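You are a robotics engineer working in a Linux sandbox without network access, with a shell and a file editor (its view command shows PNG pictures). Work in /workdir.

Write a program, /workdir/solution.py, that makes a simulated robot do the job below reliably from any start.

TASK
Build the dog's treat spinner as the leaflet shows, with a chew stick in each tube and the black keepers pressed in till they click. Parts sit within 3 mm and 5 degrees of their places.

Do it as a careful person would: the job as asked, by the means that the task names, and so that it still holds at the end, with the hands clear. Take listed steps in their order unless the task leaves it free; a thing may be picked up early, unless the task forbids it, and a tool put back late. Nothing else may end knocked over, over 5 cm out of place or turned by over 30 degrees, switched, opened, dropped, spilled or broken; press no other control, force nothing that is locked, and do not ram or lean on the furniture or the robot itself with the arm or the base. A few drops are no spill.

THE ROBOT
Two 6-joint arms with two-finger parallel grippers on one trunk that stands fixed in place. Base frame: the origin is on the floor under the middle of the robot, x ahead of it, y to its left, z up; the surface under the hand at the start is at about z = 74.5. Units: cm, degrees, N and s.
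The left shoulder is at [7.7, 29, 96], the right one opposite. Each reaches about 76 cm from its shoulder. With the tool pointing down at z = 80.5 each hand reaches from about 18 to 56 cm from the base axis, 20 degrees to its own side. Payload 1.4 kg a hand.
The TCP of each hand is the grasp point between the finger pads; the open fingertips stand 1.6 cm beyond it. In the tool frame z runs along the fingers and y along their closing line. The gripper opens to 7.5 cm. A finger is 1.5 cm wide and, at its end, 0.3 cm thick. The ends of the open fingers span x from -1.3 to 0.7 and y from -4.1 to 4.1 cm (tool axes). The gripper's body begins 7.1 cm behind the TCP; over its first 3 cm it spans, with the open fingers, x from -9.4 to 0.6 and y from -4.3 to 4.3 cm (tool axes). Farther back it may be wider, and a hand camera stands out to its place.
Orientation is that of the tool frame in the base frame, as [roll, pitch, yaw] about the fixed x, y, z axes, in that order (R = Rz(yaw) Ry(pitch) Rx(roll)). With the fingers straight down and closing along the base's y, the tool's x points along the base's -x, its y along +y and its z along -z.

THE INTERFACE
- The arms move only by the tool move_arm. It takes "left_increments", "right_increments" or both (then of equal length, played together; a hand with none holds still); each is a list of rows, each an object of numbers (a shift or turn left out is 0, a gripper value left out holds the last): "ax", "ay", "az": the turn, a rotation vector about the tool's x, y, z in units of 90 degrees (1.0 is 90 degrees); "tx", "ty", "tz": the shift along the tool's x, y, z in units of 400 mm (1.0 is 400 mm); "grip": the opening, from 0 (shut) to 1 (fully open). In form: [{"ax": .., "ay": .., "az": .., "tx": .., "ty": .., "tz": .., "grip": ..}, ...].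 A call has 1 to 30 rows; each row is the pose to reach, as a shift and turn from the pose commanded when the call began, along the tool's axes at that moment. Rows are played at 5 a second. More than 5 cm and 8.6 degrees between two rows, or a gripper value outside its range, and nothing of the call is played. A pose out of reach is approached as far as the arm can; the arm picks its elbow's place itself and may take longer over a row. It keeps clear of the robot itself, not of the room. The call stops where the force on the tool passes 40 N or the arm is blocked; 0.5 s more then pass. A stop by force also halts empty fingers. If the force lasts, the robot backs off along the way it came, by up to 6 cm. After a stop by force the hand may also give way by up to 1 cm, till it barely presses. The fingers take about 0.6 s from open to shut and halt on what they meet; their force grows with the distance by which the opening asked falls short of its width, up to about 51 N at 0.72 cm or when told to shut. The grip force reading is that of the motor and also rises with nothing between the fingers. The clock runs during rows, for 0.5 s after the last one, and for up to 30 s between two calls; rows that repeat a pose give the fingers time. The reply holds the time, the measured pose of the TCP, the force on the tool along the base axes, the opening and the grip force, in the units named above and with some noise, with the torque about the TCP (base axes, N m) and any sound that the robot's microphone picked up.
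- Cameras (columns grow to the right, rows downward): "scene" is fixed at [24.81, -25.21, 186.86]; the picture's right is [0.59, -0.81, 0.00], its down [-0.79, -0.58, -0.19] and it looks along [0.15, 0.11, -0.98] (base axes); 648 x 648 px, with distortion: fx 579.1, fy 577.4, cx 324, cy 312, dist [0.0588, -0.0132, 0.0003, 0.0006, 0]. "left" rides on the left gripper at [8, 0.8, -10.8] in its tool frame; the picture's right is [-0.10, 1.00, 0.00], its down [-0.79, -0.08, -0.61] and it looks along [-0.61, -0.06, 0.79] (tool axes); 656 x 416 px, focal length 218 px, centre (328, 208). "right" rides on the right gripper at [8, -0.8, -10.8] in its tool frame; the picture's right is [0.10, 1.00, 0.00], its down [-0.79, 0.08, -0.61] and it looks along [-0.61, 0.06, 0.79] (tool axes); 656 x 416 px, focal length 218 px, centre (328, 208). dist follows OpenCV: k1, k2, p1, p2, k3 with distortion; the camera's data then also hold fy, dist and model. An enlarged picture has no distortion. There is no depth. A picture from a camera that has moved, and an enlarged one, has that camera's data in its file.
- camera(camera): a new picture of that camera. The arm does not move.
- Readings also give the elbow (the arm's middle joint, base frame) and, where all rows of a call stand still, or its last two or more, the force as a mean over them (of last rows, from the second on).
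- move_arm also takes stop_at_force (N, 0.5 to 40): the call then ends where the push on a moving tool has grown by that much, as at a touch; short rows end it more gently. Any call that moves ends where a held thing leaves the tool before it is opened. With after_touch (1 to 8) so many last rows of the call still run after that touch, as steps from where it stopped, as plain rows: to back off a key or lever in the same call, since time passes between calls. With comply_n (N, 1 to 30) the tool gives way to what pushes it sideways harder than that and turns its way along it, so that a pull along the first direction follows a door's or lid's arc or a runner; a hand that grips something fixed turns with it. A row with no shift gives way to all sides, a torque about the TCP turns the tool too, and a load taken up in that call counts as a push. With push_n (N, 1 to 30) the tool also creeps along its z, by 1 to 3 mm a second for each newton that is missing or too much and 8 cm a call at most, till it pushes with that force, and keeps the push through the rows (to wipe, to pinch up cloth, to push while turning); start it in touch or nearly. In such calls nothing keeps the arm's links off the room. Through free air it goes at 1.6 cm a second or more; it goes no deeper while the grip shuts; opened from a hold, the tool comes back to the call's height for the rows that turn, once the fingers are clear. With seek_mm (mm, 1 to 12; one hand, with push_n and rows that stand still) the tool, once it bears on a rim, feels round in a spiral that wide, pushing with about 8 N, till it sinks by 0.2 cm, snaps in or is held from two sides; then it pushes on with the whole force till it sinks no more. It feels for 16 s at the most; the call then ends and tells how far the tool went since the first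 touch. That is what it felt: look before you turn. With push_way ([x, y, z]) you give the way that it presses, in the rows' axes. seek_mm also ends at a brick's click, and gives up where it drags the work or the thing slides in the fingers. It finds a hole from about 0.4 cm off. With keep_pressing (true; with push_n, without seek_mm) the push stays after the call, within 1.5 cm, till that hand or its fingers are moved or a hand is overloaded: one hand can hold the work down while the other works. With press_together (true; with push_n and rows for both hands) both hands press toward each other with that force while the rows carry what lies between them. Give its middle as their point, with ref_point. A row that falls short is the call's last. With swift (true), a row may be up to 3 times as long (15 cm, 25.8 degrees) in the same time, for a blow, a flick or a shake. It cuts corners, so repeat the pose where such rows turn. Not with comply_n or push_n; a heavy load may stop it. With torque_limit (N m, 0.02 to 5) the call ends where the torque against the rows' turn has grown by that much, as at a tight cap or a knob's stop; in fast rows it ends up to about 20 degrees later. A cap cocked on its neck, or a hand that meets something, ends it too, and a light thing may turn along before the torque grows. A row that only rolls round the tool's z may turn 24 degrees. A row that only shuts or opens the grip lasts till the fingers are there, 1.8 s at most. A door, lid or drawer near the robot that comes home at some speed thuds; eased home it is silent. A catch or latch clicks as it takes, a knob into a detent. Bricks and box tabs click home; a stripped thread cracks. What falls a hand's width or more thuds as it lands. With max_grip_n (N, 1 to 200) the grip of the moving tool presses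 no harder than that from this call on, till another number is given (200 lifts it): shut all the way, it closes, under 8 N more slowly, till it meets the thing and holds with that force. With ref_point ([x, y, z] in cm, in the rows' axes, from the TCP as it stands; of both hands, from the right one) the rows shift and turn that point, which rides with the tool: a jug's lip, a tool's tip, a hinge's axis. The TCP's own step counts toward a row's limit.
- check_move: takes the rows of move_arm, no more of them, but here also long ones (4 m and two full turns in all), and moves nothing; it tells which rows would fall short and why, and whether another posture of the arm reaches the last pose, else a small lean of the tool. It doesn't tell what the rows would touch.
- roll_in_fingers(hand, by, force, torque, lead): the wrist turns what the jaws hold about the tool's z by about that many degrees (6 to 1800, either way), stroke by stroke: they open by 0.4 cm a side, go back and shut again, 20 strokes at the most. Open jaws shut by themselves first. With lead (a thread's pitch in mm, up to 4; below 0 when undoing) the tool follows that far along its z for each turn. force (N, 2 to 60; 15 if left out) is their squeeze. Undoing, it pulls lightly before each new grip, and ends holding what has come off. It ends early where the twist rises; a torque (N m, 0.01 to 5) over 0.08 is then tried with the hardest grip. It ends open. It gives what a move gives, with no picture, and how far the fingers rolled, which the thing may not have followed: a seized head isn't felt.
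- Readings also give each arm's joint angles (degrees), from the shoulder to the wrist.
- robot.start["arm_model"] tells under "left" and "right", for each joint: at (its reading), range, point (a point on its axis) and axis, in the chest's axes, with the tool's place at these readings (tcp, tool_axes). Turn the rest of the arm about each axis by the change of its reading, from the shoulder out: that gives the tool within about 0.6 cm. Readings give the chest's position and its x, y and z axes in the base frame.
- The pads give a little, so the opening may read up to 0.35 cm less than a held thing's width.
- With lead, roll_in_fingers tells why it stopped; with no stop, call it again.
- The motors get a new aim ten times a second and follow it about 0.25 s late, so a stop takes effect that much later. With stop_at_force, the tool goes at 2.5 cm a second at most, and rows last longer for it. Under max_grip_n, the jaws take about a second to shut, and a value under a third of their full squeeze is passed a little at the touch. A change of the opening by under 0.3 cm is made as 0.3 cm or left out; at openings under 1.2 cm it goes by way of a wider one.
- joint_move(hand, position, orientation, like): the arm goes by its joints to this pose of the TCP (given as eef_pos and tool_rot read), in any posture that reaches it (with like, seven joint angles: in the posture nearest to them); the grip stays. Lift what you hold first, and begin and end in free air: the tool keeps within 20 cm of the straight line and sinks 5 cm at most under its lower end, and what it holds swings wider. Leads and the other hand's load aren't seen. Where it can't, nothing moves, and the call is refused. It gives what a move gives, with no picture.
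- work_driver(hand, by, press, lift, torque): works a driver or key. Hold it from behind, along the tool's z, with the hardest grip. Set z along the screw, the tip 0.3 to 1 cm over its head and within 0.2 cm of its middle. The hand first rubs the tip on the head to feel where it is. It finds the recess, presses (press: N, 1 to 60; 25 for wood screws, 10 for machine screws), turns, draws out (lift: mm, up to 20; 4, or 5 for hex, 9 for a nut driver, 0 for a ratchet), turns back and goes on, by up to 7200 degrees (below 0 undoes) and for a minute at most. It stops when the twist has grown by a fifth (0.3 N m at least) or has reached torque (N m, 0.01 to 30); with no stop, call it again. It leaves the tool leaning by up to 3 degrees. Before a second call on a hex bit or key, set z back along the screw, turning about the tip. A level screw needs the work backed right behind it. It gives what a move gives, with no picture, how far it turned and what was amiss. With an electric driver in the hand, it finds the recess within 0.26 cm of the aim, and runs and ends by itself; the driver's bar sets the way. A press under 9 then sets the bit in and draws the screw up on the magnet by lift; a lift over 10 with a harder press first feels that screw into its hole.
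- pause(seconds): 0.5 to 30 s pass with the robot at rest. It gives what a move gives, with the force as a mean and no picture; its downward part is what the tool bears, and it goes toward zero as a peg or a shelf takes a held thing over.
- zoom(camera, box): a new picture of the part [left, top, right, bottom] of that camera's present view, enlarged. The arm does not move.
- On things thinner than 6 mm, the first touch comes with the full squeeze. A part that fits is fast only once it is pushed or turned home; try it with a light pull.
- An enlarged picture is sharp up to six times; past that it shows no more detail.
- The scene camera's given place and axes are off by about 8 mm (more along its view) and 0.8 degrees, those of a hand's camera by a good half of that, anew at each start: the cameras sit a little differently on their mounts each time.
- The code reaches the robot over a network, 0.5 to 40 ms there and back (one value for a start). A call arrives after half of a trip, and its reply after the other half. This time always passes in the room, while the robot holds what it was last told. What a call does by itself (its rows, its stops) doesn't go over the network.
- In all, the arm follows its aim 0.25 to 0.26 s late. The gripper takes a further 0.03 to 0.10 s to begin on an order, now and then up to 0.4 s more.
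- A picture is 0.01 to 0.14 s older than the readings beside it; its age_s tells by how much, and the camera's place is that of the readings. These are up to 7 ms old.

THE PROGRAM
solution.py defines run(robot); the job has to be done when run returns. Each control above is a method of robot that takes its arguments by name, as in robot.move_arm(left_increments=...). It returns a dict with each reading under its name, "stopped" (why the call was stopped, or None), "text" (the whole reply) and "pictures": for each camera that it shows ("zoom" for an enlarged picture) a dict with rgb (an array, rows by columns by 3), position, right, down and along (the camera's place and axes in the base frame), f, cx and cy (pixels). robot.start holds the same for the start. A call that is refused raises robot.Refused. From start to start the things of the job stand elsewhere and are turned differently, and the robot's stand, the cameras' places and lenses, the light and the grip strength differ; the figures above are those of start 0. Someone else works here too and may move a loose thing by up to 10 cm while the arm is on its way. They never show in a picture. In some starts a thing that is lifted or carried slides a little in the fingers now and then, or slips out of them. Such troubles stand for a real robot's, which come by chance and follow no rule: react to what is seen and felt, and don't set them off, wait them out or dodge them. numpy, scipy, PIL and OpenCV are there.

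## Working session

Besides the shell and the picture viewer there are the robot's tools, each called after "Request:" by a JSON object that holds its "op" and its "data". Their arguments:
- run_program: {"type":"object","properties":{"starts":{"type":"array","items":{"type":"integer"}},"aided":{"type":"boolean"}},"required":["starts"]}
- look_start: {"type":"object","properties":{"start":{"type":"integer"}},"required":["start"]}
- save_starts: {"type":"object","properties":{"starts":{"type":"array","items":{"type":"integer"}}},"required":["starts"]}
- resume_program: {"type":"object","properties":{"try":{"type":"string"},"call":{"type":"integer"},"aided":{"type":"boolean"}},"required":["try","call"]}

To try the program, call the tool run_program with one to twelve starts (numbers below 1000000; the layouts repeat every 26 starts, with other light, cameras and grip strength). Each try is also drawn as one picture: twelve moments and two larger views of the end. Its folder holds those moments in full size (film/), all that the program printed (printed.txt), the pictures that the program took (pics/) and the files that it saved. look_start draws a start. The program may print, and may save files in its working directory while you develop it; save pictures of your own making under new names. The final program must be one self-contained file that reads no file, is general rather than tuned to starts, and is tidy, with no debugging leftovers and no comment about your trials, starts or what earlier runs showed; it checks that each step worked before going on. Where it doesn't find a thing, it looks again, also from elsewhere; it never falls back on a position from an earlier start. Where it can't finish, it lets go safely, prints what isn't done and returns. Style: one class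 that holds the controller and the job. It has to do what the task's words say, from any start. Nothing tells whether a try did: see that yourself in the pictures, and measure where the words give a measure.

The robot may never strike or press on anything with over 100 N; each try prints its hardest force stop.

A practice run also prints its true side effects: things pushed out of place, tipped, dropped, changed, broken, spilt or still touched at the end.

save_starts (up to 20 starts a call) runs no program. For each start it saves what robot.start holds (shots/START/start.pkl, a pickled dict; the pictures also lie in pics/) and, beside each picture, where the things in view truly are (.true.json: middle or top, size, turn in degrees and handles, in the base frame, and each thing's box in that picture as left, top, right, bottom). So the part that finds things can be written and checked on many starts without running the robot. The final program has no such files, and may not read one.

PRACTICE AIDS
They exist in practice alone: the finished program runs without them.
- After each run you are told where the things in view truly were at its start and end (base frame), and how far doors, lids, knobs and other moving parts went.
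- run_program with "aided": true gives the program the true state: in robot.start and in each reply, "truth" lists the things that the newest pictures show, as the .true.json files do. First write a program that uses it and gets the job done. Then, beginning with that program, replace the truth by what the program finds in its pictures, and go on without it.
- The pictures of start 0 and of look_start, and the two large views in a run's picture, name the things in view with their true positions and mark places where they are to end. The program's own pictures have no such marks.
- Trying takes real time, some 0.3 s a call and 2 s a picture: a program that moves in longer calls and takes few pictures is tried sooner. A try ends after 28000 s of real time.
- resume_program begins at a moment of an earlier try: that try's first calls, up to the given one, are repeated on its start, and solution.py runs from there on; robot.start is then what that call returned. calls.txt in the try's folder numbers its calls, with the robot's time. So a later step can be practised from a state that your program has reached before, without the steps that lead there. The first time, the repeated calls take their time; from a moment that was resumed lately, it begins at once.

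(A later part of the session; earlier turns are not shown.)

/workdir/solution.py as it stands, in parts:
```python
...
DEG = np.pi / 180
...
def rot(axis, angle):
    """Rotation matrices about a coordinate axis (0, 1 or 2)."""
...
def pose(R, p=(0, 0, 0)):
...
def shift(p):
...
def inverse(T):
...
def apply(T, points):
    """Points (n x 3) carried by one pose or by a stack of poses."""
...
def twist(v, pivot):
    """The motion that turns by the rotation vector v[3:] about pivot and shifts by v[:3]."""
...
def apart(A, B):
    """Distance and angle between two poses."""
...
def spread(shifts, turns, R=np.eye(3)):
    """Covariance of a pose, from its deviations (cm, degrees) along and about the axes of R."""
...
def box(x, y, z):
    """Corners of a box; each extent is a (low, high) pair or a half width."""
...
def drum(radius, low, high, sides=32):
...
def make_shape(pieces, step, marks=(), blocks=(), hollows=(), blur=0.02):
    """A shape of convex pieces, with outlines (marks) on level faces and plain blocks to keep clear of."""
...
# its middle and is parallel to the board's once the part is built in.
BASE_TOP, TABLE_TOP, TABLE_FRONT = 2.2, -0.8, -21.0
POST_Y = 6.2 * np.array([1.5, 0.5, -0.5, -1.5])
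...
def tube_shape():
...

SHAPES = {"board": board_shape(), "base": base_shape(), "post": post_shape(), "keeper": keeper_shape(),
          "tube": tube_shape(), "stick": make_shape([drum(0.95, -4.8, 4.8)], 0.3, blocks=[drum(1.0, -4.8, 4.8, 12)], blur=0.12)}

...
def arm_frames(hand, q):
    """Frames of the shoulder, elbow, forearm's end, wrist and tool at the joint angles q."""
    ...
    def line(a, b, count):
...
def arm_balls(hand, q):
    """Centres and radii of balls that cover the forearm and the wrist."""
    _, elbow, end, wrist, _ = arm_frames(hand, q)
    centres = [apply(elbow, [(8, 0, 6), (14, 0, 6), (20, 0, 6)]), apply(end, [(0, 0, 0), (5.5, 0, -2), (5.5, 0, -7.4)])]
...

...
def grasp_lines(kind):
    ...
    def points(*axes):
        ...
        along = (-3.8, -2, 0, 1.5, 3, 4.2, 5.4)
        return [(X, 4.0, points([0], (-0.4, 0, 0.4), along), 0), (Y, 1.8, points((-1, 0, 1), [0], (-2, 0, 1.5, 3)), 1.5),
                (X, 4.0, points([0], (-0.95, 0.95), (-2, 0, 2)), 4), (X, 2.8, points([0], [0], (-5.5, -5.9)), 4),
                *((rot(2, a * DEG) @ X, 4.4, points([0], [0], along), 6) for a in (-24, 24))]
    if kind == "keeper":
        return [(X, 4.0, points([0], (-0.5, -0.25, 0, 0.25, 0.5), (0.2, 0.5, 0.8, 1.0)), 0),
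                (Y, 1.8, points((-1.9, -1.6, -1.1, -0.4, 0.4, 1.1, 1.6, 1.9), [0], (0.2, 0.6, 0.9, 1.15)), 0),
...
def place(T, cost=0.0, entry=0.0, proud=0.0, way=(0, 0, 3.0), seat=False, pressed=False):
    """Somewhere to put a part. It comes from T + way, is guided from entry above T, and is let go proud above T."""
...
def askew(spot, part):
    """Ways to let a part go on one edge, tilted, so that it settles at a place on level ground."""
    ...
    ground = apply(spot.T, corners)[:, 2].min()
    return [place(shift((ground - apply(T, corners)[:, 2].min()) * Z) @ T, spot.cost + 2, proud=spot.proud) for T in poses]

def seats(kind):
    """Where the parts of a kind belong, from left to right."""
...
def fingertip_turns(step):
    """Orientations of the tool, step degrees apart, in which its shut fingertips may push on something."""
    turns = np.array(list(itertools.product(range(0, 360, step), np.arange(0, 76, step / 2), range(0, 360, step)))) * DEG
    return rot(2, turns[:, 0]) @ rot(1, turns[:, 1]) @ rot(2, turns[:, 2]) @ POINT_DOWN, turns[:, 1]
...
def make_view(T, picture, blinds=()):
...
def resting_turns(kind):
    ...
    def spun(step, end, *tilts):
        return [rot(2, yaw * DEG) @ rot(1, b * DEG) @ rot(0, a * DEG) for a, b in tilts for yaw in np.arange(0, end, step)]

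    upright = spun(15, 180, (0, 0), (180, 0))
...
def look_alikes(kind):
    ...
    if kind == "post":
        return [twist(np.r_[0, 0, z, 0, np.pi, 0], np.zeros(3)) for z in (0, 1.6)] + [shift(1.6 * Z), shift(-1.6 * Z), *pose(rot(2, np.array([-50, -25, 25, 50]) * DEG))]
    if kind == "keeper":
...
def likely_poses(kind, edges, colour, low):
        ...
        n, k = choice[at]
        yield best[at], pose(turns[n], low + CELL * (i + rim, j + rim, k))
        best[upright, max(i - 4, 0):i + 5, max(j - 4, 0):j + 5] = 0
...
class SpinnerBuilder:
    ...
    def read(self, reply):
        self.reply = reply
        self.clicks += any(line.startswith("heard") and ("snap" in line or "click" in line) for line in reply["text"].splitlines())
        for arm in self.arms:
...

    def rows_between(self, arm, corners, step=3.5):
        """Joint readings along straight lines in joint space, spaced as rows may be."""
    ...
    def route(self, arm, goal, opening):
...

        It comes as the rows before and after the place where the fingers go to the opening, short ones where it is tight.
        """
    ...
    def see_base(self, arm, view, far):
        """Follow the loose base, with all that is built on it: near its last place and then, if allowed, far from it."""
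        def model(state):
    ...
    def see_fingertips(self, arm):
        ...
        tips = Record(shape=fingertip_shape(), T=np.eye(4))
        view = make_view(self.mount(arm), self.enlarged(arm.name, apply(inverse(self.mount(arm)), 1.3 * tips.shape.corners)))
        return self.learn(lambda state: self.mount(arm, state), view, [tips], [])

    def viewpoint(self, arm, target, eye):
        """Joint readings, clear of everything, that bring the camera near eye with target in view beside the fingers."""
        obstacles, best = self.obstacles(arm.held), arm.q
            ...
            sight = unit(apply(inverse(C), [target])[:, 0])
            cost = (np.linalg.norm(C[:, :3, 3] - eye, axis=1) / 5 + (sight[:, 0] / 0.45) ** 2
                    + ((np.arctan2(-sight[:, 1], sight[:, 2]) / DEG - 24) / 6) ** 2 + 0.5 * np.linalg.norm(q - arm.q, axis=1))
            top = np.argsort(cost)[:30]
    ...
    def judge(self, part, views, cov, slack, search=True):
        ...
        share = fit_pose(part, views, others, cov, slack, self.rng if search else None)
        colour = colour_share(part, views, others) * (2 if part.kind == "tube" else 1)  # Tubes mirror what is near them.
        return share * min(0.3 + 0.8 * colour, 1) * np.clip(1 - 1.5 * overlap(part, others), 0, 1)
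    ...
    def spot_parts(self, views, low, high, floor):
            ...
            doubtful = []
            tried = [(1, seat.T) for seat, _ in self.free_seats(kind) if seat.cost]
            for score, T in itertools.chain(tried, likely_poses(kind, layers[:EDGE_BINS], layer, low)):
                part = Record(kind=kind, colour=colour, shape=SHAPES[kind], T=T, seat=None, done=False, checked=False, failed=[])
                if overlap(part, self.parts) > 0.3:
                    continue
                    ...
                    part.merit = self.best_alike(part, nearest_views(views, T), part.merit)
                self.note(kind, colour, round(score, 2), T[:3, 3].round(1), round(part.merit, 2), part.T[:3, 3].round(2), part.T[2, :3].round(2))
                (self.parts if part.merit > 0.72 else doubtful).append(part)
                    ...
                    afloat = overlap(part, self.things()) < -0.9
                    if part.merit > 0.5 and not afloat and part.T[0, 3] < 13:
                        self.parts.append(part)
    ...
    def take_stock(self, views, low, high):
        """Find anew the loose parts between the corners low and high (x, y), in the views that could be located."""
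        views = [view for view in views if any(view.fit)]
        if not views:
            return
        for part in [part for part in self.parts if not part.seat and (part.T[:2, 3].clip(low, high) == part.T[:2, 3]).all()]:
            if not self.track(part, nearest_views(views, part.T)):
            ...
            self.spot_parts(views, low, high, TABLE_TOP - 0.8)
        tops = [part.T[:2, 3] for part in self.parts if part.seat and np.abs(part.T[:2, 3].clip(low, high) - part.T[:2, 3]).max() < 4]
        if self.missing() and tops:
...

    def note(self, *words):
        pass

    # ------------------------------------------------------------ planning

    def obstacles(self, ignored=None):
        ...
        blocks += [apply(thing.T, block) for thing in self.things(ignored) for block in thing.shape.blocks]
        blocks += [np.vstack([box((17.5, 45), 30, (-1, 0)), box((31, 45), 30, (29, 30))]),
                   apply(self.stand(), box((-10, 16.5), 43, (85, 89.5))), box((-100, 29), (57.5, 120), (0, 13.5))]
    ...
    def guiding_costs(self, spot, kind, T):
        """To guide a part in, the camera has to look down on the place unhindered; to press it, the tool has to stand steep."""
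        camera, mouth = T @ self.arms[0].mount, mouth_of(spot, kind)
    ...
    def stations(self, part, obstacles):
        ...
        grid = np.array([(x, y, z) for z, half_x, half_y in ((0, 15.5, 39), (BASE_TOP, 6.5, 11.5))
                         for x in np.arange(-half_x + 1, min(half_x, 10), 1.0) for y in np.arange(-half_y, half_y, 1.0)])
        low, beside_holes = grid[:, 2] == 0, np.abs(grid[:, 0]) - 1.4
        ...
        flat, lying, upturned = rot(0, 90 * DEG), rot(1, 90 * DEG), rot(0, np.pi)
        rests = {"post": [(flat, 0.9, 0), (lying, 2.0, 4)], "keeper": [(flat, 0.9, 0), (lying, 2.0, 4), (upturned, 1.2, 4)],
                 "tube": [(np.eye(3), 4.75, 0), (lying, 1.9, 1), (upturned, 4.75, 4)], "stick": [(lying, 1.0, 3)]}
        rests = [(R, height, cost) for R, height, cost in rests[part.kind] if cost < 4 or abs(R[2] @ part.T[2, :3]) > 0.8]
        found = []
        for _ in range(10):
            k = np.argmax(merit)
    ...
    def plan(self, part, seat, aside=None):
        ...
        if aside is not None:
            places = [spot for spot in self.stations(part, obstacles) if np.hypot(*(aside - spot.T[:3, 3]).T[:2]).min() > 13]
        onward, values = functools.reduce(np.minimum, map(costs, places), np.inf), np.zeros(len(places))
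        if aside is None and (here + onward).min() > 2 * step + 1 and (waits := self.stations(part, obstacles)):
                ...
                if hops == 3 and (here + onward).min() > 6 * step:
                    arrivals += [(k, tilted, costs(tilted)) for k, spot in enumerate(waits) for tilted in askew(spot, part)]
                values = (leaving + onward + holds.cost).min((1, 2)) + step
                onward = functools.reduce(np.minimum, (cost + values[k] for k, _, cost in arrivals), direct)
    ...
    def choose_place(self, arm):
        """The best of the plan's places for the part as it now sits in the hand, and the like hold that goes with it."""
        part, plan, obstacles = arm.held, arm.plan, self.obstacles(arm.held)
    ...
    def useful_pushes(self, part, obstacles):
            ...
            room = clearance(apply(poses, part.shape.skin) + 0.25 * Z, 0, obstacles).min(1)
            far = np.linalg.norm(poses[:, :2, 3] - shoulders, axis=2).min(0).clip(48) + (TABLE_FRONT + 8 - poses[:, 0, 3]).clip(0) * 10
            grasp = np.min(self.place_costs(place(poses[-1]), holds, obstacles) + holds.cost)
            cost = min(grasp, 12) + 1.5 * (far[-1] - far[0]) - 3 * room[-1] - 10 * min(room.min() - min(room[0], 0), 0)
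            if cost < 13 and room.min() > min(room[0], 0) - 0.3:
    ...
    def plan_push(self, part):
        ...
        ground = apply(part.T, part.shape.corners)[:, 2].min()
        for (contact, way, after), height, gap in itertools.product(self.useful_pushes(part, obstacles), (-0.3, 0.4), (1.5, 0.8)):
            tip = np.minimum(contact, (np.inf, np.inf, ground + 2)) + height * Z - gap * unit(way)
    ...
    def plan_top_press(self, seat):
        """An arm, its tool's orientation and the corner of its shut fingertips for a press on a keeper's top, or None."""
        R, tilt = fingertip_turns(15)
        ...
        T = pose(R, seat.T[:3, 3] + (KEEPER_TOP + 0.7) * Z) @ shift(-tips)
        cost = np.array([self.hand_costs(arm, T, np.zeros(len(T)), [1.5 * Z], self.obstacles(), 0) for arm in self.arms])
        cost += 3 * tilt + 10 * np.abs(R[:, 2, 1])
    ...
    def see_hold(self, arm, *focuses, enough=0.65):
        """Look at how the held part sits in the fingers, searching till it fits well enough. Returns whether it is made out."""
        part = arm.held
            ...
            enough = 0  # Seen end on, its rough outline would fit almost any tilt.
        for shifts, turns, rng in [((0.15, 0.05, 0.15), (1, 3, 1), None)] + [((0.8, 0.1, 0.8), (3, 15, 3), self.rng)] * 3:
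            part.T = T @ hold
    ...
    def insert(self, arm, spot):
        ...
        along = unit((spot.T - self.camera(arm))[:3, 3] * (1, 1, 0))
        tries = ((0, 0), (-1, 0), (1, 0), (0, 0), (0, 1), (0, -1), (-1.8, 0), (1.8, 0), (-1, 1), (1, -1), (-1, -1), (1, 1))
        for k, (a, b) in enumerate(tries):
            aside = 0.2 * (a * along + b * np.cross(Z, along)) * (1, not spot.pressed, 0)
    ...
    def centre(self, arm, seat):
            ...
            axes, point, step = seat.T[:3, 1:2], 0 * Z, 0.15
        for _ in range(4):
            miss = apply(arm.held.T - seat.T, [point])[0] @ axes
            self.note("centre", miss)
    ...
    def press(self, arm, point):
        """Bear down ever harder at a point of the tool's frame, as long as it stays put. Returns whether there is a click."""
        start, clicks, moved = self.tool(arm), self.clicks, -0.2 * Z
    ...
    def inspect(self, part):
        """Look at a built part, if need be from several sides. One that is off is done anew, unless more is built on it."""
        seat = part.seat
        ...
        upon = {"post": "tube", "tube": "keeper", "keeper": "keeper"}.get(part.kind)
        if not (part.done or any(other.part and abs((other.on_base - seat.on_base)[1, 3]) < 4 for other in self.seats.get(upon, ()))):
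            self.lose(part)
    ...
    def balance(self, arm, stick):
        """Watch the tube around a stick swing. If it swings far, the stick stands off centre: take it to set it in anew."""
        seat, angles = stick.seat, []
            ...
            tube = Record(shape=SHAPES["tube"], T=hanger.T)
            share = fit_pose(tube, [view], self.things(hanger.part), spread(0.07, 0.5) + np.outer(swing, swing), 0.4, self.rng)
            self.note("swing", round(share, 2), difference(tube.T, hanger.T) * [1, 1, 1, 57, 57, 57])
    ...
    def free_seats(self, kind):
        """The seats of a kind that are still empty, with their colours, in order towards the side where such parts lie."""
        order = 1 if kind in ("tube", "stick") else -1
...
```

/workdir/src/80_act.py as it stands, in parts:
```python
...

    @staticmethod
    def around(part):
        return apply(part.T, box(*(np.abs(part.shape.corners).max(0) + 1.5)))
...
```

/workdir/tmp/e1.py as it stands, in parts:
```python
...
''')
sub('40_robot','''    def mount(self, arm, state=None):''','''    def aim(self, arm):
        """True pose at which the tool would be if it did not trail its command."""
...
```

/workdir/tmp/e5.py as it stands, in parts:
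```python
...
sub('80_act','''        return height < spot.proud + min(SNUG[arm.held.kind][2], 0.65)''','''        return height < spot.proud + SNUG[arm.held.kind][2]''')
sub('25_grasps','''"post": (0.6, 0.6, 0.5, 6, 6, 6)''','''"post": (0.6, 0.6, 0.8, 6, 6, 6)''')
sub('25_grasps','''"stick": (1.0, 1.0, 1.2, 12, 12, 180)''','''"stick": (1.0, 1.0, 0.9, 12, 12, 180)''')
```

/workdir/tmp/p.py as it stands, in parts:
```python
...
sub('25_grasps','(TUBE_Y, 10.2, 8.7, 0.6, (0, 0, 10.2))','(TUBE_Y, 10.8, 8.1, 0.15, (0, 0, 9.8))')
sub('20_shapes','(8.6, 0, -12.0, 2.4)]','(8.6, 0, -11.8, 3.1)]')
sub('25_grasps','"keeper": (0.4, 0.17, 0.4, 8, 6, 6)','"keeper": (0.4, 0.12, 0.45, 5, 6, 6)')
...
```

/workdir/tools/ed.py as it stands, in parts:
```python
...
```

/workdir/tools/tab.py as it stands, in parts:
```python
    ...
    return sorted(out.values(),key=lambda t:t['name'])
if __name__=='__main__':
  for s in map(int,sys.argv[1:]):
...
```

```bash
cd /workdir && cp -r src src_023 && cat > tmp/e.py <<'E'
import sys; sys.path.insert(0,'tools')
from ed import *
sub('20_shapes','''          "tube": tube_shape(), "stick": make_shape([drum(0.95, -4.8, 4.8)], 0.3, blocks=[drum(1.0, -4.8, 4.8, 12)], blur=0.12)}''','''          "tube": tube_shape(), "stick": stick_shape()}''')
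sub('20_shapes','''SHAPES = {''','''def stick_shape():
    return make_shape([drum(0.95, -4.8, 4.8)], 0.3, blocks=[drum(1.0, -4.8, 4.8, 12)], blur=0.12)


SHAPES = {''')
sub('20_shapes','BASE_TOP, TABLE_TOP, TABLE_FRONT = 2.2, -0.8, -21.0','BASE_TOP, TABLE_TOP, TABLE_FRONT, LEAFLET_FRONT = 2.2, -0.8, -21.0, 17.5')
sub('70_plan','box((17.5, 45), 30, (-1, 0))','box((LEAFLET_FRONT, 45), 30, (-1, 0))')
sub('25_grasps','''        return [(X, 4.0, points([0], (-0.4, 0, 0.4), along), 0), (Y, 1.8, points((-1, 0, 1), [0], (-2, 0, 1.5, 3)), 1.5),
                (X, 4.0, points([0], (-0.95, 0.95), (-2, 0, 2)), 4), (X, 2.8, points([0], [0], (-5.5, -5.9)), 4),
''','''        return [(X, 4.0, points([0], (-0.4, 0, 0.4), along), 0),
                (Y, 1.8, points((-1, 0, 1), [0], (-2, 0, 1.5, 3)), 1.5),
                (X, 4.0, points([0], (-0.95, 0.95), (-2, 0, 2)), 4),
                (X, 2.8, points([0], [0], (-5.5, -5.9)), 4),
''')
sub('25_grasps','''    return [place(shift((ground - apply(T, corners)[:, 2].min()) * Z) @ T, spot.cost + 2, proud=spot.proud) for T in poses]''',
'''    poses = [shift((ground - apply(T, corners)[:, 2].min()) * Z) @ T for T in poses]
    return [place(T, spot.cost + 2, proud=spot.proud) for T in poses]''')
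sub('25_grasps','''    turns = np.array(list(itertools.product(range(0, 360, step), np.arange(0, 76, step / 2), range(0, 360, step)))) * DEG''',
'''    around = range(0, 360, step)
    turns = np.array(list(itertools.product(around, np.arange(0, 76, step / 2), around))) * DEG''')
sub('35_spot','''        return [rot(2, yaw * DEG) @ rot(1, b * DEG) @ rot(0, a * DEG) for a, b in tilts for yaw in np.arange(0, end, step)]''',
'''        return [rot(2, yaw * DEG) @ rot(1, b * DEG) @ rot(0, a * DEG)
                for a, b in tilts for yaw in np.arange(0, end, step)]''')
sub('35_spot','''        return [twist(np.r_[0, 0, z, 0, np.pi, 0], np.zeros(3)) for z in (0, 1.6)] + [shift(1.6 * Z), shift(-1.6 * Z), *pose(rot(2, np.array([-50, -25, 25, 50]) * DEG))]''',
'''        upturned = [twist(np.r_[0, 0, z, 0, np.pi, 0], np.zeros(3)) for z in (0, 1.6)]
        return upturned + [shift(1.6 * Z), shift(-1.6 * Z), *pose(rot(2, np.array([-50, -25, 25, 50]) * DEG))]''')
sub('40_robot','''        self.clicks += any(line.startswith("heard") and ("snap" in line or "click" in line) for line in reply["text"].splitlines())''',
'''        sounds = [line for line in reply["text"].splitlines() if line.startswith("heard")]
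        self.clicks += any("snap" in sound or "click" in sound for sound in sounds)''')
sub('40_robot','''        It comes as the rows before and after the place where the fingers go to the opening, short ones where it is tight.''',
'''        It comes as the rows before and after the fingers go to the opening; rows are short where room is tight.''')
sub('50_see','''"""Follow the loose base, with all that is built on it: near its last place and then, if allowed, far from it."""''',
'''"""Follow the loose base and all that is built on it: near its last place, then, if allowed, far from it."""''')
sub('50_see','''        view = make_view(self.mount(arm), self.enlarged(arm.name, apply(inverse(self.mount(arm)), 1.3 * tips.shape.corners)))
''','''        picture = self.enlarged(arm.name, apply(inverse(self.mount(arm)), 1.3 * tips.shape.corners))
        view = make_view(self.mount(arm), picture)
''')
sub('50_see','''"""Joint readings, clear of everything, that bring the camera near eye with target in view beside the fingers."""''',
'''"""Joint readings, clear of everything, that put the camera near eye with target in view past the fingers."""''')
sub('50_see','''            cost = (np.linalg.norm(C[:, :3, 3] - eye, axis=1) / 5 + (sight[:, 0] / 0.45) ** 2
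                    + ((np.arctan2(-sight[:, 1], sight[:, 2]) / DEG - 24) / 6) ** 2 + 0.5 * np.linalg.norm(q - arm.q, axis=1))''',
'''            cost = (np.linalg.norm(C[:, :3, 3] - eye, axis=1) / 5 + 0.5 * np.linalg.norm(q - arm.q, axis=1)
                    + (sight[:, 0] / 0.45) ** 2 + ((np.arctan2(-sight[:, 1], sight[:, 2]) / DEG - 24) / 6) ** 2)''')
sub('60_find','''        colour = colour_share(part, views, others) * (2 if part.kind == "tube" else 1)  # Tubes mirror what is near them.''',
'''        # Tubes mirror what is near them, so less of them shows their own colour.
        colour = colour_share(part, views, others) * (2 if part.kind == "tube" else 1)''')
sub('60_find','''                part = Record(kind=kind, colour=colour, shape=SHAPES[kind], T=T, seat=None, done=False, checked=False, failed=[])''',
'''                part = Record(kind=kind, colour=colour, shape=SHAPES[kind], T=T,
                              seat=None, done=False, checked=False, failed=[])''')
sub('60_find','''            tried = [(1, seat.T) for seat, _ in self.free_seats(kind) if seat.cost]
            for score, T in itertools''','''            tried = [seat.T for seat, _ in self.free_seats(kind) if seat.cost]
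            for T in itertools''')
sub('60_find','self.note(kind, colour, round(score, 2), ','self.note(kind, colour, ')
sub('35_spot','yield best[at], pose(','yield pose(')
sub('60_find','part.T[0, 3] < 13:','part.T[0, 3] < LEAFLET_FRONT - 4.5:')
sub('60_find','''        views = [view for view in views if any(view.fit)]
        if not views:
            return
        for part in [part for part in self.parts if not part.seat and (part.T[:2, 3].clip(low, high) == part.T[:2, 3]).all()]:''',
'''        def beyond(part):
            return np.abs(part.T[:2, 3].clip(low, high) - part.T[:2, 3]).max()

        views = [view for view in views if any(view.fit)]
        if not views:
            return
        for part in [part for part in self.parts if not (part.seat or beyond(part))]:''')
sub('60_find','''if part.seat and np.abs(part.T[:2, 3].clip(low, high) - part.T[:2, 3]).max() < 4]''','''if part.seat and beyond(part) < 4]''')
sub('70_plan','''"""To guide a part in, the camera has to look down on the place unhindered; to press it, the tool has to stand steep."""''',
'''"""To guide a part in, the camera has to look down on the place freely; to press, the tool stands steep."""''')
sub('70_plan','''                         for x in np.arange(-half_x + 1, min(half_x, 10), 1.0) for y in np.arange(-half_y, half_y, 1.0)])''',
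'''                         for x in np.arange(-half_x + 1, min(half_x, 10)) for y in np.arange(-half_y, half_y)])''')
sub('70_plan','''        rests = {"post": [(flat, 0.9, 0), (lying, 2.0, 4)], "keeper": [(flat, 0.9, 0), (lying, 2.0, 4), (upturned, 1.2, 4)],
                 "tube": [(np.eye(3), 4.75, 0), (lying, 1.9, 1), (upturned, 4.75, 4)], "stick": [(lying, 1.0, 3)]}
        rests = [(R, height, cost) for R, height, cost in rests[part.kind] if cost < 4 or abs(R[2] @ part.T[2, :3]) > 0.8]''',
'''        rests = {"post": [(flat, 0.9, 0), (lying, 2.0, 4)],
                 "keeper": [(flat, 0.9, 0), (lying, 2.0, 4), (upturned, 1.2, 4)],
                 "tube": [(np.eye(3), 4.75, 0), (lying, 1.9, 1), (upturned, 4.75, 4)],
                 "stick": [(lying, 1.0, 3)]}[part.kind]
        rests = [(R, height, cost) for R, height, cost in rests if cost < 4 or abs(R[2] @ part.T[2, :3]) > 0.8]''')
sub('70_plan','''            places = [spot for spot in self.stations(part, obstacles) if np.hypot(*(aside - spot.T[:3, 3]).T[:2]).min() > 13]''',
'''            places = [spot for spot in self.stations(part, obstacles)
                      if np.hypot(*(aside - spot.T[:3, 3]).T[:2]).min() > 13]''')
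sub('70_plan','''                    arrivals += [(k, tilted, costs(tilted)) for k, spot in enumerate(waits) for tilted in askew(spot, part)]''',
'''                    arrivals += [(k, tilted, costs(tilted))
                                 for k, spot in enumerate(waits) for tilted in askew(spot, part)]''')
sub('70_plan','''"""The best of the plan's places for the part as it now sits in the hand, and the like hold that goes with it."""''',
'''"""The best of the plan's places for the part as it now sits in the hand, and the like hold to go with it."""''')
sub('70_plan','''            far = np.linalg.norm(poses[:, :2, 3] - shoulders, axis=2).min(0).clip(48) + (TABLE_FRONT + 8 - poses[:, 0, 3]).clip(0) * 10
''','''            far = np.linalg.norm(poses[:, :2, 3] - shoulders, axis=2).min(0).clip(48)
            far += 10 * (TABLE_FRONT + 8 - poses[:, 0, 3]).clip(0)
''')
sub('70_plan','''        for (contact, way, after), height, gap in itertools.product(self.useful_pushes(part, obstacles), (-0.3, 0.4), (1.5, 0.8)):''',
'''        pushes = self.useful_pushes(part, obstacles)
        for (contact, way, after), height, gap in itertools.product(pushes, (-0.3, 0.4), (1.5, 0.8)):''')
sub('70_plan','''"""An arm, its tool's orientation and the corner of its shut fingertips for a press on a keeper's top, or None."""''',
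'''"""An arm, its tool's orientation and the corner of its shut fingertips to press a keeper's top, or None."""''')
sub('70_plan','''        cost = np.array([self.hand_costs(arm, T, np.zeros(len(T)), [1.5 * Z], self.obstacles(), 0) for arm in self.arms])''',
'''        obstacles, shut = self.obstacles(), np.zeros(len(T))
        cost = np.array([self.hand_costs(arm, T, shut, [1.5 * Z], obstacles, 0) for arm in self.arms])''')
sub('80_act','''"""Look at how the held part sits in the fingers, searching till it fits well enough. Returns whether it is made out."""''',
'''"""See how the held part sits in the fingers, searching till it fits well enough. Returns whether it shows."""''')
sub('80_act','''        for shifts, turns, rng in [((0.15, 0.05, 0.15), (1, 3, 1), None)] + [((0.8, 0.1, 0.8), (3, 15, 3), self.rng)] * 3:''',
'''        narrow, wide = ((0.15, 0.05, 0.15), (1, 3, 1), None), ((0.8, 0.1, 0.8), (3, 15, 3), self.rng)
        for shifts, turns, rng in (narrow, wide, wide, wide):''')
sub('80_act','''        tries = ((0, 0), (-1, 0), (1, 0), (0, 0), (0, 1), (0, -1), (-1.8, 0), (1.8, 0), (-1, 1), (1, -1), (-1, -1), (1, 1))''',
'''        tries = ((0, 0), (-1, 0), (1, 0), (0, 0), (0, 1), (0, -1), (-1.8, 0), (1.8, 0),
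                 (-1, 1), (1, -1), (-1, -1), (1, 1))''')
sub('80_act','''"""Bear down ever harder at a point of the tool's frame, as long as it stays put. Returns whether there is a click."""''',
'''"""Bear down ever harder at a point of the tool's frame, while it stays put. Returns whether it clicks."""''')
sub('90_job','''"""Look at a built part, if need be from several sides. One that is off is done anew, unless more is built on it."""''',
'''"""Look at a built part, if need be from several sides. If it is off and bears nothing, it is done anew."""''')
sub('90_job','''        if not (part.done or any(other.part and abs((other.on_base - seat.on_base)[1, 3]) < 4 for other in self.seats.get(upon, ()))):''',
'''        bears = any(other.part and apart(other.T, seat.T)[0] < 6 for other in self.seats.get(upon, ()))
        if not (part.done or bears):''')
sub('90_job','''"""Watch the tube around a stick swing. If it swings far, the stick stands off centre: take it to set it in anew."""''',
'''"""Watch the tube around a stick swing. If it swings far, the stick is off centre and is set in anew."""''')
sub('90_job','''        for _ in range(4):
            view = self.look(arm, self.around(stick))''','''        cov = spread(0.07, 0.5) + np.outer(swing, swing)
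        for _ in range(4):
            view = self.look(arm, self.around(stick))''')
sub('90_job','''self.things(hanger.part), spread(0.07, 0.5) + np.outer(swing, swing), 0.4, self.rng)''','''self.things(hanger.part), cov, 0.4, self.rng)''')
sub('90_job','''"""The seats of a kind that are still empty, with their colours, in order towards the side where such parts lie."""''',
'''"""The empty seats of a kind, with their colours, in order towards the side where such parts lie."""''')
E
python3 tmp/e.py
cat > tools/build.py <<'E'
import glob,sys,re
def source(extra=()):
    return ''.join(open(f).read() for f in sorted(glob.glob('/workdir/src/[0-9]*.py'))+[f'/workdir/src/{e}.py' for e in extra])
def final():
    s=re.sub(r'^ *self\.note\(.*\n','',source(),flags=re.M)
    stub='    def note(self, *words):\n        pass\n\n'
    assert stub in s
    s=s.replace(stub,''); assert 'note' not in s
    return s
if __name__=='__main__':
    s=source(sys.argv[1:]) if sys.argv[1:] else final(); compile(s,'solution.py','exec'); open('/workdir/solution.py','w').write(s); print(len(s.splitlines()),'lines')
E
python3 tools/build.py; awk 'length>120' solution.py
python3 - <<'E'
import ast,re,collections
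s=open('/workdir/solution.py').read(); t=ast.parse(s)
names=collections.Counter(re.findall(r'[A-Za-z_]\w*',s))
for n in ast.walk(t):
    if isinstance(n,ast.FunctionDef):
        if names[n.name]<2: print('unused def',n.name)
        st={x.id for x in ast.walk(n) if isinstance(x,ast.Name) and isinstance(x.ctx,ast.Store)}|{a.arg for a in n.args.args}
        ld={x.id for x in ast.walk(n) if isinstance(x,ast.Name) and isinstance(x.ctx,ast.Load)}
        if st-ld-{'_'}: print('unused var',n.name,st-ld-{'_'})
for n in t.body:
    if isinstance(n,ast.Assign):
        for x in ast.walk(n.targets[0]):
            if isinstance(x,ast.Name) and names[x.id]<2: print('unused const',x.id)
L=s.split('\n')
for i,l in enumerate(L):
    if re.match(r'(def|class|@|# ---)',l) and not (L[i-1]=='' and (L[i-2]=='' or L[i-2].startswith('# ---'))) and not L[i-1].startswith('@'): print('blank',i+1,l)
    if re.match(r'    (def|@|# ---)',l) and (L[i-1]!='' or L[i-2]=='') and not L[i-1].strip().startswith(('@','"""','def')): print('blank',i+1,l)
E
python3 -c "
import numpy as np
print(np.hypot(3.1,2.5),np.hypot(3.1,3.9),np.hypot(9.3,2.5))"
```

```text
          "tube": tube_shape(), "stick": make_shape([drum(0.95, -4.8, 4.8)], 0.3, blocks=[drum(1.0, -4.8, 4.8, 12)], blur=0.12)}
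        return [(X, 4.0, points([0], (-0.4, 0, 0.4), along), 0), (Y, 1.8, points((-1, 0, 1), [0], (-2, 0, 1.5, 3)), 1.5),
    return [place(shift((ground - apply(T, corners)[:, 2].min()) * Z) @ T, spot.cost + 2, proud=spot.proud) for T in poses]
    turns = np.array(list(itertools.product(range(0, 360, step), np.arange(0, 76, step / 2), range(0, 360, step)))) * DEG
        return [rot(2, yaw * DEG) @ rot(1, b * DEG) @ rot(0, a * DEG) for a, b in tilts for yaw in np.arange(0, end, step)]
        return [twist(np.r_[0, 0, z, 0, np.pi, 0], np.zeros(3)) for z in (0, 1.6)] + [shift(1.6 * Z), shift(-1.6 * Z), *pose(rot(2, np.array([-50, -25, 25, 50]) * DEG))]
        self.clicks += any(line.startswith("heard") and ("snap" in line or "click" in line) for line in reply["text"].splitlines())
        It comes as the rows before and after the place where the fingers go to the opening, short ones where it is tight.
        """Follow the loose base, with all that is built on it: near its last place and then, if allowed, far from it."""
        view = make_view(self.mount(arm), self.enlarged(arm.name, apply(inverse(self.mount(arm)), 1.3 * tips.shape.corners)))
        """Joint readings, clear of everything, that bring the camera near eye with target in view beside the fingers."""
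                    + ((np.arctan2(-sight[:, 1], sight[:, 2]) / DEG - 24) / 6) ** 2 + 0.5 * np.linalg.norm(q - arm.q, axis=1))
        colour = colour_share(part, views, others) * (2 if part.kind == "tube" else 1)  # Tubes mirror what is near them.
                part = Record(kind=kind, colour=colour, shape=SHAPES[kind], T=T, seat=None, done=False, checked=False, failed=[])
                self.note(kind, colour, round(score, 2), T[:3, 3].round(1), round(part.merit, 2), part.T[:3, 3].round(2), part.T[2, :3].round(2))
        for part in [part for part in self.parts if not part.seat and (part.T[:2, 3].clip(low, high) == part.T[:2, 3]).all()]:
        tops = [part.T[:2, 3] for part in self.parts if part.seat and np.abs(part.T[:2, 3].clip(low, high) - part.T[:2, 3]).max() < 4]
        """To guide a part in, the camera has to look down on the place unhindered; to press it, the tool has to stand steep."""
                         for x in np.arange(-half_x + 1, min(half_x, 10), 1.0) for y in np.arange(-half_y, half_y, 1.0)])
        rests = {"post": [(flat, 0.9, 0), (lying, 2.0, 4)], "keeper": [(flat, 0.9, 0), (lying, 2.0, 4), (upturned, 1.2, 4)],
        rests = [(R, height, cost) for R, height, cost in rests[part.kind] if cost < 4 or abs(R[2] @ part.T[2, :3]) > 0.8]
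            places = [spot for spot in self.stations(part, obstacles) if np.hypot(*(aside - spot.T[:3, 3]).T[:2]).min() > 13]
                    arrivals += [(k, tilted, costs(tilted)) for k, spot in enumerate(waits) for tilted in askew(spot, part)]
        """The best of the plan's places for the part as it now sits in the hand, and the like hold that goes with it."""
            far = np.linalg.norm(poses[:, :2, 3] - shoulders, axis=2).min(0).clip(48) + (TABLE_FRONT + 8 - poses[:, 0, 3]).clip(0) * 10
        for (contact, way, after), height, gap in itertools.product(self.useful_pushes(part, obstacles), (-0.3, 0.4), (1.5, 0.8)):
        """An arm, its tool's orientation and the corner of its shut fingertips for a press on a keeper's top, or None."""
        cost = np.array([self.hand_costs(arm, T, np.zeros(len(T)), [1.5 * Z], self.obstacles(), 0) for arm in self.arms])
        """Look at how the held part sits in the fingers, searching till it fits well enough. Returns whether it is made out."""
        for shifts, turns, rng in [((0.15, 0.05, 0.15), (1, 3, 1), None)] + [((0.8, 0.1, 0.8), (3, 15, 3), self.rng)] * 3:
            self.note("hold", np.array(view.fit), round(share, 2), difference(inverse(T) @ part.T, hold) * [1, 1, 1, 57, 57, 57])
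        self.note('PLAN', part.kind, arm.name, round(plan.cost, 1), plan.width, part.T[:3, 3], 'z', planned[:3, 2], 'x', planned[:3, 0], apply(plan.grasp, [PAD_POINT]))
        tries = ((0, 0), (-1, 0), (1, 0), (0, 0), (0, 1), (0, -1), (-1.8, 0), (1.8, 0), (-1, 1), (1, -1), (-1, -1), (1, 1))
            self.note("sink", np.reshape(offsets, (-1, 3))[-1, 2].round(2), newtons, apply(self.tool(arm) - tool_at(0 * Z), [foot])[0], arm.force)
        """Bear down ever harder at a point of the tool's frame, as long as it stays put. Returns whether there is a click."""
        """Look at a built part, if need be from several sides. One that is off is done anew, unless more is built on it."""
            self.note("INSPECT", part.kind, part.done, np.array(view.fit), difference(part.T, seat.T) * [1, 1, 1, 57, 57, 57])
        if not (part.done or any(other.part and abs((other.on_base - seat.on_base)[1, 3]) < 4 for other in self.seats.get(upon, ()))):
        """Watch the tube around a stick swing. If it swings far, the stick stands off centre: take it to set it in anew."""
            share = fit_pose(tube, [view], self.things(hanger.part), spread(0.07, 0.5) + np.outer(swing, swing), 0.4, self.rng)
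        """The seats of a kind that are still empty, with their colours, in order towards the side where such parts lie."""
    def __init__(s, robot, b=None): s.r = robot; s.start = robot.start; s.Refused = robot.Refused; s.n = 0; s.truth = None
        r = self.reply; return [l for l in r['text'].splitlines() if not l.startswith(('left', 'right', 'time', 'chest', 'stops so'))]
        if len(joints): self.note('  drive', arm.name[0], len(joints), 't%.0f' % self.reply['time'], self.tool(arm)[:3, 3], 'err', difference(arm.reading, arm_frames(arm.name, np.array(joints[-1]))[-1]) * [1, 1, 1, 57, 57, 57], 'F', arm.force)
        super().grip(arm, opening, **o); self.note('  grip', opening, arm.opening, self.reply[arm.name + '_grasp_force'], 'F', arm.force)
        pickle.dump(dict(n=self.robot.n, arm=arm.name, q=arm.q, opening=arm.opening, before=before, state=self.state, T=v.T, blinds=v.blinds, mat=v.mat, fit=v.fit, truth=self.robot.truth,
                         pics=[{k: x for k, x in t.picture.items() if k != 'rgb'} for t in v.tiles], hold=arm.hold if arm.held else None,
                         parts=[(p.kind, p.colour, p.T, p.seat.on_base if p.seat else None, p is arm.held) for p in self.parts]), VIEWS); VIEWS.flush()
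    try: b.note('TRUTH', [(t['name'][-5:], t['centre'], t.get('tilt')) for t in robot.camera(camera='scene').get('truth', [])])
    import resource; b.note('END cpu', time.process_time(), 'rss', resource.getrusage(resource.RUSAGE_SELF).ru_maxrss // 1024)
unused var arm_balls {'wrist'}
unused var rows_between {'self'}
unused var note {'self'}
unused var __init__ {'b'}
unused def __getattr__
blank 1561     # ------------------------------------------------------------ handling parts
blank 1933 def print(*w): builtins.print('PRINT', *w, file=OUT)
blank 1935 def make_tile(picture, view):
blank 1937 class Spy:
blank 1938     def __init__(s, robot, b=None): s.r = robot; s.start = robot.start; s.Refused = robot.Refused; s.n = 0; s.truth = None
blank 1948 class Dev(SpinnerBuilder):
blank 1949     def note(self, *w): builtins.print(self.robot.n, *w, file=OUT)
blank 1952     def drive(self, arm, joints, opening=None, in_touch=False, **o):
blank 1955     def send(self, arm, rows, **o):
blank 1959     def recover(self):
blank 1963     def grip(self, arm, opening, **o):
blank 1965     def look(self, arm, *f):
blank 1972 def run(robot):
3.9824615503479754 4.98196748283246 9.630160954002795Traceback (most recent call last):
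  File "/workdir/tools/build.py", line 11, in <module>
    s=source(sys.argv[1:]) if sys.argv[1:] else final(); compile(s,'solution.py','exec'); open('/workdir/solution.py','w').write(s); print(len(s.splitlines()),'lines')
                                                ~~~~~^^
  File "/workdir/tools/build.py", line 8, in final
    s=s.replace(stub,''); assert 'note' not in s
                                 ^^^^^^^^^^^^^^^
AssertionError
```

```bash
cd /workdir && sed -i "s/assert 'note' not in s/assert 'note(' not in s/" tools/build.py && cat > tmp/e.py <<'E'
import sys; sys.path.insert(0,'tools')
from ed import *
sub('20_shapes','_, elbow, end, wrist, _ = arm_frames(hand, q)','elbow, end = arm_frames(hand, q)[1:3]')
sub('40_robot','    def rows_between(self, arm, corners','    @staticmethod\n    def rows_between(arm, corners')
p='/workdir/src/80_act.py'; s=open(p).read(); open(p,'w').write(s.lstrip('\n'))
E
python3 tmp/e.py
cat > tools/lint.py <<'E'
import ast,re,collections
s=open('/workdir/solution.py').read(); t=ast.parse(s)
names=collections.Counter(re.findall(r'[A-Za-z_]\w*',s))
for n in ast.walk(t):
    if isinstance(n,ast.FunctionDef):
        if names[n.name]<2: print('unused def',n.name)
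        st={x.id for x in ast.walk(n) if isinstance(x,ast.Name) and isinstance(x.ctx,ast.Store)}|{a.arg for a in n.args.args}
        ld={x.id for x in ast.walk(n) if isinstance(x,ast.Name) and isinstance(x.ctx,ast.Load)}
        if st-ld-{'_'}: print('unused var',n.name,st-ld-{'_'})
for n in t.body:
    if isinstance(n,ast.Assign):
        for x in ast.walk(n.targets[0]):
            if isinstance(x,ast.Name) and names[x.id]<2: print('unused const',x.id)
L=s.split('\n')
for i,l in enumerate(L):
    if len(l)>120: print('long',i+1,l[:60])
    if re.match(r'(def|class|@|# ---)',l) and not (L[i-1]=='' and (L[i-2]=='' or L[i-2].startswith('# ---'))) and not L[i-1].startswith('@'): print('blank',i+1,l)
    if re.match(r'    (def|@|# ---)',l) and (L[i-1]!='' or L[i-2]=='') and not L[i-1].strip().startswith(('@','"""','def')): print('blank',i+1,l)
E
python3 tools/build.py && python3 tools/lint.py; python3 tools/build.py dev; timeout 500 python3 tools/plansim.py 1 3 2>&1 | tail -5
```

```text
1958 lines
unused def run
unused def __init__
2023 lines
3 [45.7  7.5] 14 left 0 p11>p6.p9>p5.p12.p4.t8.t5.t4.k12>k6.k16>k11.k16>k11.k12>k7.s5.s6.s6. 23s
```

Request:
{"op": "run_program", "data": {"starts": [105,106,107,108,109]}}

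```text
start 105: the program ran to its end; ended at 984 s after 824 calls; force stops 0; side effects: none; picture: runs/024_start105/film.png
truly, at the start (base frame, cm): forked post middle [54.8, 40.0, 76.2], turned 49.0 degrees; forked post middle [36.7, 27.3, 77.3], turned -1.0 degrees; forked post middle [35.2, -2.3, 76.2], turned -10.0 degrees; forked post middle [48.6, 19.2, 77.0], turned 92.0 degrees; treat tube middle [50.5, -38.2, 80.0], turned -172.0 degrees; chew stick middle [38.2, -18.5, 80.1], turned -90.0 degrees; treat tube middle [44.1, -22.6, 80.0], turned 97.0 degrees; chew stick middle [38.2, -25.5, 80.1], turned -90.0 degrees; treat tube middle [41.2, -45.3, 76.4], turned 166.0 degrees; chew stick middle [38.2, -32.5, 80.1], turned -90.0 degrees; axle keeper middle [34.1, 36.6, 76.2], turned 178.0 degrees; axle keeper middle [38.4, 18.4, 76.2], turned 40.0 degrees; axle keeper middle [52.3, 34.2, 76.2], turned 105.0 degrees; axle keeper middle [36.6, 45.1, 75.8], turned 90.0 degrees; spinner work board middle [50.7, 2.5, 75.9], turned -90.0 degrees; spinner base middle [50.7, 2.5, 76.4], turned -90.0 degrees
truly, at the end (base frame, cm): forked post middle [50.7, 5.5, 82.1], turned -90.0 degrees; forked post middle [50.7, -0.7, 82.1], turned -90.0 degrees; forked post middle [50.7, -6.9, 82.1], turned 90.0 degrees; forked post middle [50.7, 11.7, 82.1], turned -90.0 degrees; treat tube middle [50.8, 8.6, 84.6], turned -90.0 degrees; chew stick middle [50.7, 8.6, 86.1], turned -75.0 degrees; treat tube middle [50.8, 2.4, 84.6], turned 90.0 degrees; chew stick middle [50.7, -3.8, 86.1], turned -15.0 degrees; treat tube middle [50.7, -3.7, 84.6], turned -90.0 degrees; chew stick middle [50.7, 2.3, 86.1], turned 13.0 degrees; axle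 keeper middle [50.7, 5.5, 88.5], turned 90.0 degrees; axle keeper middle [50.7, -6.9, 88.5], turned -90.0 degrees; axle keeper middle [50.7, 11.7, 88.5], turned 90.0 degrees; axle keeper middle [50.7, -0.7, 88.5], turned 90.0 degrees; tea towel middle [25.0, 80.2, 88.2], its own corners [[8.3, 91.5, 88.0], [8.5, 91.1, 88.2], [9.2, 91.2, 88.3], [9.6, 91.2, 88.6]], 27% lying open

start 106: the program ran to its end; ended at 1389 s after 1104 calls; force stops 0; side effects: none; picture: runs/024_start106/film.png
truly, at the start (base frame, cm): forked post middle [44.7, 38.4, 76.9], turned 0.0 degrees; forked post middle [64.6, 41.4, 76.2], turned -73.0 degrees; forked post middle [49.1, 44.6, 75.9], turned -90.0 degrees; forked post middle [55.5, 19.5, 77.1], turned -89.0 degrees; treat tube middle [64.5, -28.8, 80.0], turned 15.0 degrees; chew stick middle [48.2, -18.5, 80.1], turned -90.0 degrees; treat tube middle [54.1, -22.6, 80.0], turned 3.0 degrees; chew stick middle [48.2, -25.5, 80.1], turned -90.0 degrees; treat tube middle [55.5, -36.5, 80.0], turned -149.0 degrees; chew stick middle [48.2, -32.5, 80.1], turned -90.0 degrees; axle keeper middle [49.3, 15.8, 76.2], turned 7.0 degrees; axle keeper middle [43.4, 34.6, 76.2], turned 180.0 degrees; axle keeper middle [43.8, 10.2, 76.2], turned -174.0 degrees; axle keeper middle [66.9, 27.3, 76.2], turned -20.0 degrees; tea towel middle [35.0, 80.2, 88.2], its own corners [[18.3, 91.5, 88.0], [18.5, 91.1, 88.2], [19.2, 91.2, 88.3], [19.6, 91.2, 88.6]], 27% lying open; ironing board middle [25.0, 80.0, 43.9], turned 0.0 degrees
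truly, at the end (base frame, cm): forked post middle [60.7, -6.8, 82.1], turned 90.0 degrees; forked post middle [60.7, 11.8, 82.1], turned 90.0 degrees; forked post middle [60.7, -0.6, 82.1], turned 90.0 degrees; forked post middle [60.7, 5.6, 82.1], turned -90.0 degrees; treat tube middle [60.7, 8.7, 84.6], turned -90.0 degrees; chew stick middle [60.7, 8.7, 86.1], turned -90.0 degrees; treat tube middle [60.7, 2.5, 84.6], turned 90.0 degrees; chew stick middle [60.7, 2.4, 86.1], turned -15.0 degrees; treat tube middle [60.7, -3.7, 84.6], turned -91.0 degrees; chew stick middle [60.5, -3.7, 86.1], turned -92.0 degrees; axle keeper middle [60.7, -6.8, 88.5], turned -90.0 degrees; axle keeper middle [60.7, 11.8, 88.5], turned 90.0 degrees; axle keeper middle [60.7, -0.6, 88.5], turned 90.0 degrees; axle keeper middle [60.7, 5.6, 88.5], turned 90.0 degrees; tea towel middle [35.0, 80.2, 88.2], its own corners [[18.3, 91.5, 88.0], [18.5, 91.1, 88.2], [19.2, 91.2, 88.3], [19.6, 91.2, 88.6]], 27% lying open

start 107: the program ran to its end; ended at 1052 s after 918 calls; force stops 0; side effects: none; picture: runs/024_start107/film.png
truly, at the start (base frame, cm): forked post middle [45.8, 37.1, 77.4], turned 180.0 degrees; forked post middle [41.7, 39.2, 81.5], turned -90.0 degrees; forked post middle [32.5, 43.4, 77.3], turned -6.0 degrees; forked post middle [29.1, 31.9, 76.2], turned 8.0 degrees; treat tube middle [50.8, -26.4, 80.0], turned -116.0 degrees; chew stick middle [33.2, -13.5, 80.1], turned -90.0 degrees; treat tube middle [45.9, -16.2, 80.0], turned 145.0 degrees; chew stick middle [33.2, -20.5, 80.1], turned -90.0 degrees; treat tube middle [33.6, -35.4, 79.2], turned -148.0 degrees; chew stick middle [33.2, -27.5, 80.1], turned -90.0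 degrees; axle keeper middle [25.6, 44.3, 75.4], turned 173.0 degrees; axle keeper middle [45.5, 41.8, 76.2], turned -10.0 degrees; axle keeper middle [41.6, 24.3, 76.2], turned 76.0 degrees; axle keeper middle [32.8, 17.3, 76.2], turned 138.0 degrees; spinner work board middle [45.7, 7.5, 75.9], turned -90.0 degrees; spinner base middle [45.7, 7.5, 76.4], turned -90.0 degrees
truly, at the end (base frame, cm): forked post middle [45.7, 4.4, 82.1], turned -90.0 degrees; forked post middle [45.7, -1.8, 82.1], turned 89.0 degrees; forked post middle [45.7, 10.6, 82.1], turned -90.0 degrees; forked post middle [45.7, 16.8, 82.1], turned -90.0 degrees; treat tube middle [45.7, 13.7, 84.6], turned -90.0 degrees; chew stick middle [45.7, 13.7, 86.1], turned -75.0 degrees; treat tube middle [45.8, 7.6, 84.6], turned -90.0 degrees; chew stick middle [45.7, 7.4, 86.1], turned -90.0 degrees; treat tube middle [45.7, 1.2, 84.6], turned -90.0 degrees; chew stick middle [45.7, 1.2, 86.1], turned -106.0 degrees; axle keeper middle [45.7, -1.8, 88.5], turned -91.0 degrees; axle keeper middle [45.7, 10.6, 88.5], turned 90.0 degrees; axle keeper middle [45.7, 4.4, 88.5], turned 90.0 degrees; axle keeper middle [45.7, 16.8, 88.5], turned 90.0 degrees

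start 108: the program ran to its end; ended at 1028 s after 836 calls; force stops 0; side effects: none; picture: runs/024_start108/film.png
truly, at the start (base frame, cm): forked post middle [49.3, 39.5, 76.2], turned -72.0 degrees; forked post middle [50.3, 29.5, 76.2], turned 17.0 degrees; forked post middle [28.5, 16.2, 76.2], turned 0.0 degrees; forked post middle [28.1, 8.8, 76.1], turned 0.0 degrees; treat tube middle [47.2, -34.3, 80.0], turned 180.0 degrees; chew stick middle [33.2, -18.5, 80.1], turned -90.0 degrees; treat tube middle [45.2, -16.1, 80.0], turned -149.0 degrees; chew stick middle [33.2, -25.5, 80.1], turned -90.0 degrees; treat tube middle [40.4, -24.4, 80.0], turned 88.0 degrees; chew stick middle [33.2, -32.5, 80.1], turned -90.0 degrees; axle keeper middle [47.1, 33.4, 76.2], turned -24.0 degrees; axle keeper middle [32.1, 44.9, 75.9], turned 90.0 degrees; axle keeper middle [34.0, 1.5, 76.2], turned -20.0 degrees; axle keeper middle [48.5, 24.7, 76.2], turned 49.0 degrees; spinner base middle [45.7, 2.5, 76.4], turned -90.0 degrees; spinner work board middle [45.7, 2.5, 75.9], turned -90.0 degrees
truly, at the end (base frame, cm): forked post middle [45.7, -0.6, 82.1], turned -89.0 degrees; forked post middle [45.7, 11.8, 82.1], turned -90.0 degrees; forked post middle [45.7, 5.6, 82.1], turned -90.0 degrees; forked post middle [45.7, -6.8, 82.1], turned 90.0 degrees; treat tube middle [45.7, 8.7, 84.6], turned -90.0 degrees; chew stick middle [45.8, -3.8, 86.1], turned 163.0 degrees; treat tube middle [45.7, 2.5, 84.6], turned -90.0 degrees; chew stick middle [45.8, 8.6, 86.1], turned -104.0 degrees; treat tube middle [45.7, -3.7, 84.6], turned 91.0 degrees; chew stick middle [45.7, 2.4, 86.1], turned -105.0 degrees; axle keeper middle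 [45.7, 11.8, 88.5], turned 90.0 degrees; axle keeper middle [45.7, -0.6, 88.5], turned -90.0 degrees; axle keeper middle [45.7, -6.8, 88.5], turned -90.0 degrees; axle keeper middle [45.7, 5.6, 88.5], turned 90.0 degrees

start 109: the program ran to its end; ended at 914 s after 817 calls; force stops 0; side effects: none; picture: runs/024_start109/film.png
truly, at the start (base frame, cm): forked post middle [53.0, 33.6, 76.2], turned 105.0 degrees; forked post middle [37.7, -0.8, 81.5], turned -54.0 degrees; forked post middle [32.7, 24.1, 76.0], turned 0.0 degrees; forked post middle [50.9, 27.5, 81.5], turned 78.0 degrees; treat tube middle [58.3, -51.2, 76.4], turned -168.0 degrees; chew stick middle [38.2, -23.5, 80.1], turned -90.0 degrees; treat tube middle [36.1, -8.3, 80.0], turned -107.0 degrees; chew stick middle [38.2, -30.5, 80.1], turned -90.0 degrees; treat tube middle [53.5, -32.7, 80.0], turned -105.0 degrees; chew stick middle [38.2, -37.5, 80.1], turned -90.0 degrees; axle keeper middle [41.5, 29.5, 76.2], turned -179.0 degrees; axle keeper middle [34.4, 11.0, 76.2], turned 146.0 degrees; axle keeper middle [38.8, 10.8, 76.2], turned 176.0 degrees; axle keeper middle [53.7, 18.8, 76.2], turned -113.0 degrees; spinner work board middle [50.7, -2.5, 75.9], turned -90.0 degrees; spinner base middle [50.7, -2.5, 76.4], turned -90.0 degrees
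truly, at the end (base frame, cm): forked post middle [50.7, 0.6, 82.1], turned -91.0 degrees; forked post middle [50.7, -11.8, 82.1], turned -90.0 degrees; forked post middle [50.7, 6.8, 82.1], turned -90.0 degrees; forked post middle [50.7, -5.6, 82.1], turned 90.0 degrees; treat tube middle [50.8, 3.7, 84.6], turned -90.0 degrees; chew stick middle [50.8, 3.6, 86.1], turned 1.0 degrees; treat tube middle [50.7, -2.5, 84.6], turned -90.0 degrees; chew stick middle [50.8, -2.5, 86.1], turned -135.0 degrees; treat tube middle [50.8, -8.8, 84.6], turned -90.0 degrees; chew stick middle [50.8, -8.8, 86.1], turned 30.0 degrees; axle keeper middle [50.7, -5.6, 88.5], turned 90.0 degrees; axle keeper middle [50.7, -11.8, 88.5], turned -90.0 degrees; axle keeper middle [50.7, 0.6, 88.5], turned 89.0 degrees; axle keeper middle [50.7, 6.8, 88.5], turned 90.0 degrees; tea towel middle [25.0, 75.2, 88.2], its own corners [[8.3, 86.5, 88.0], [8.5, 86.1, 88.2], [9.2, 86.2, 88.3], [9.6, 86.2, 88.6]], 27% lying open
```

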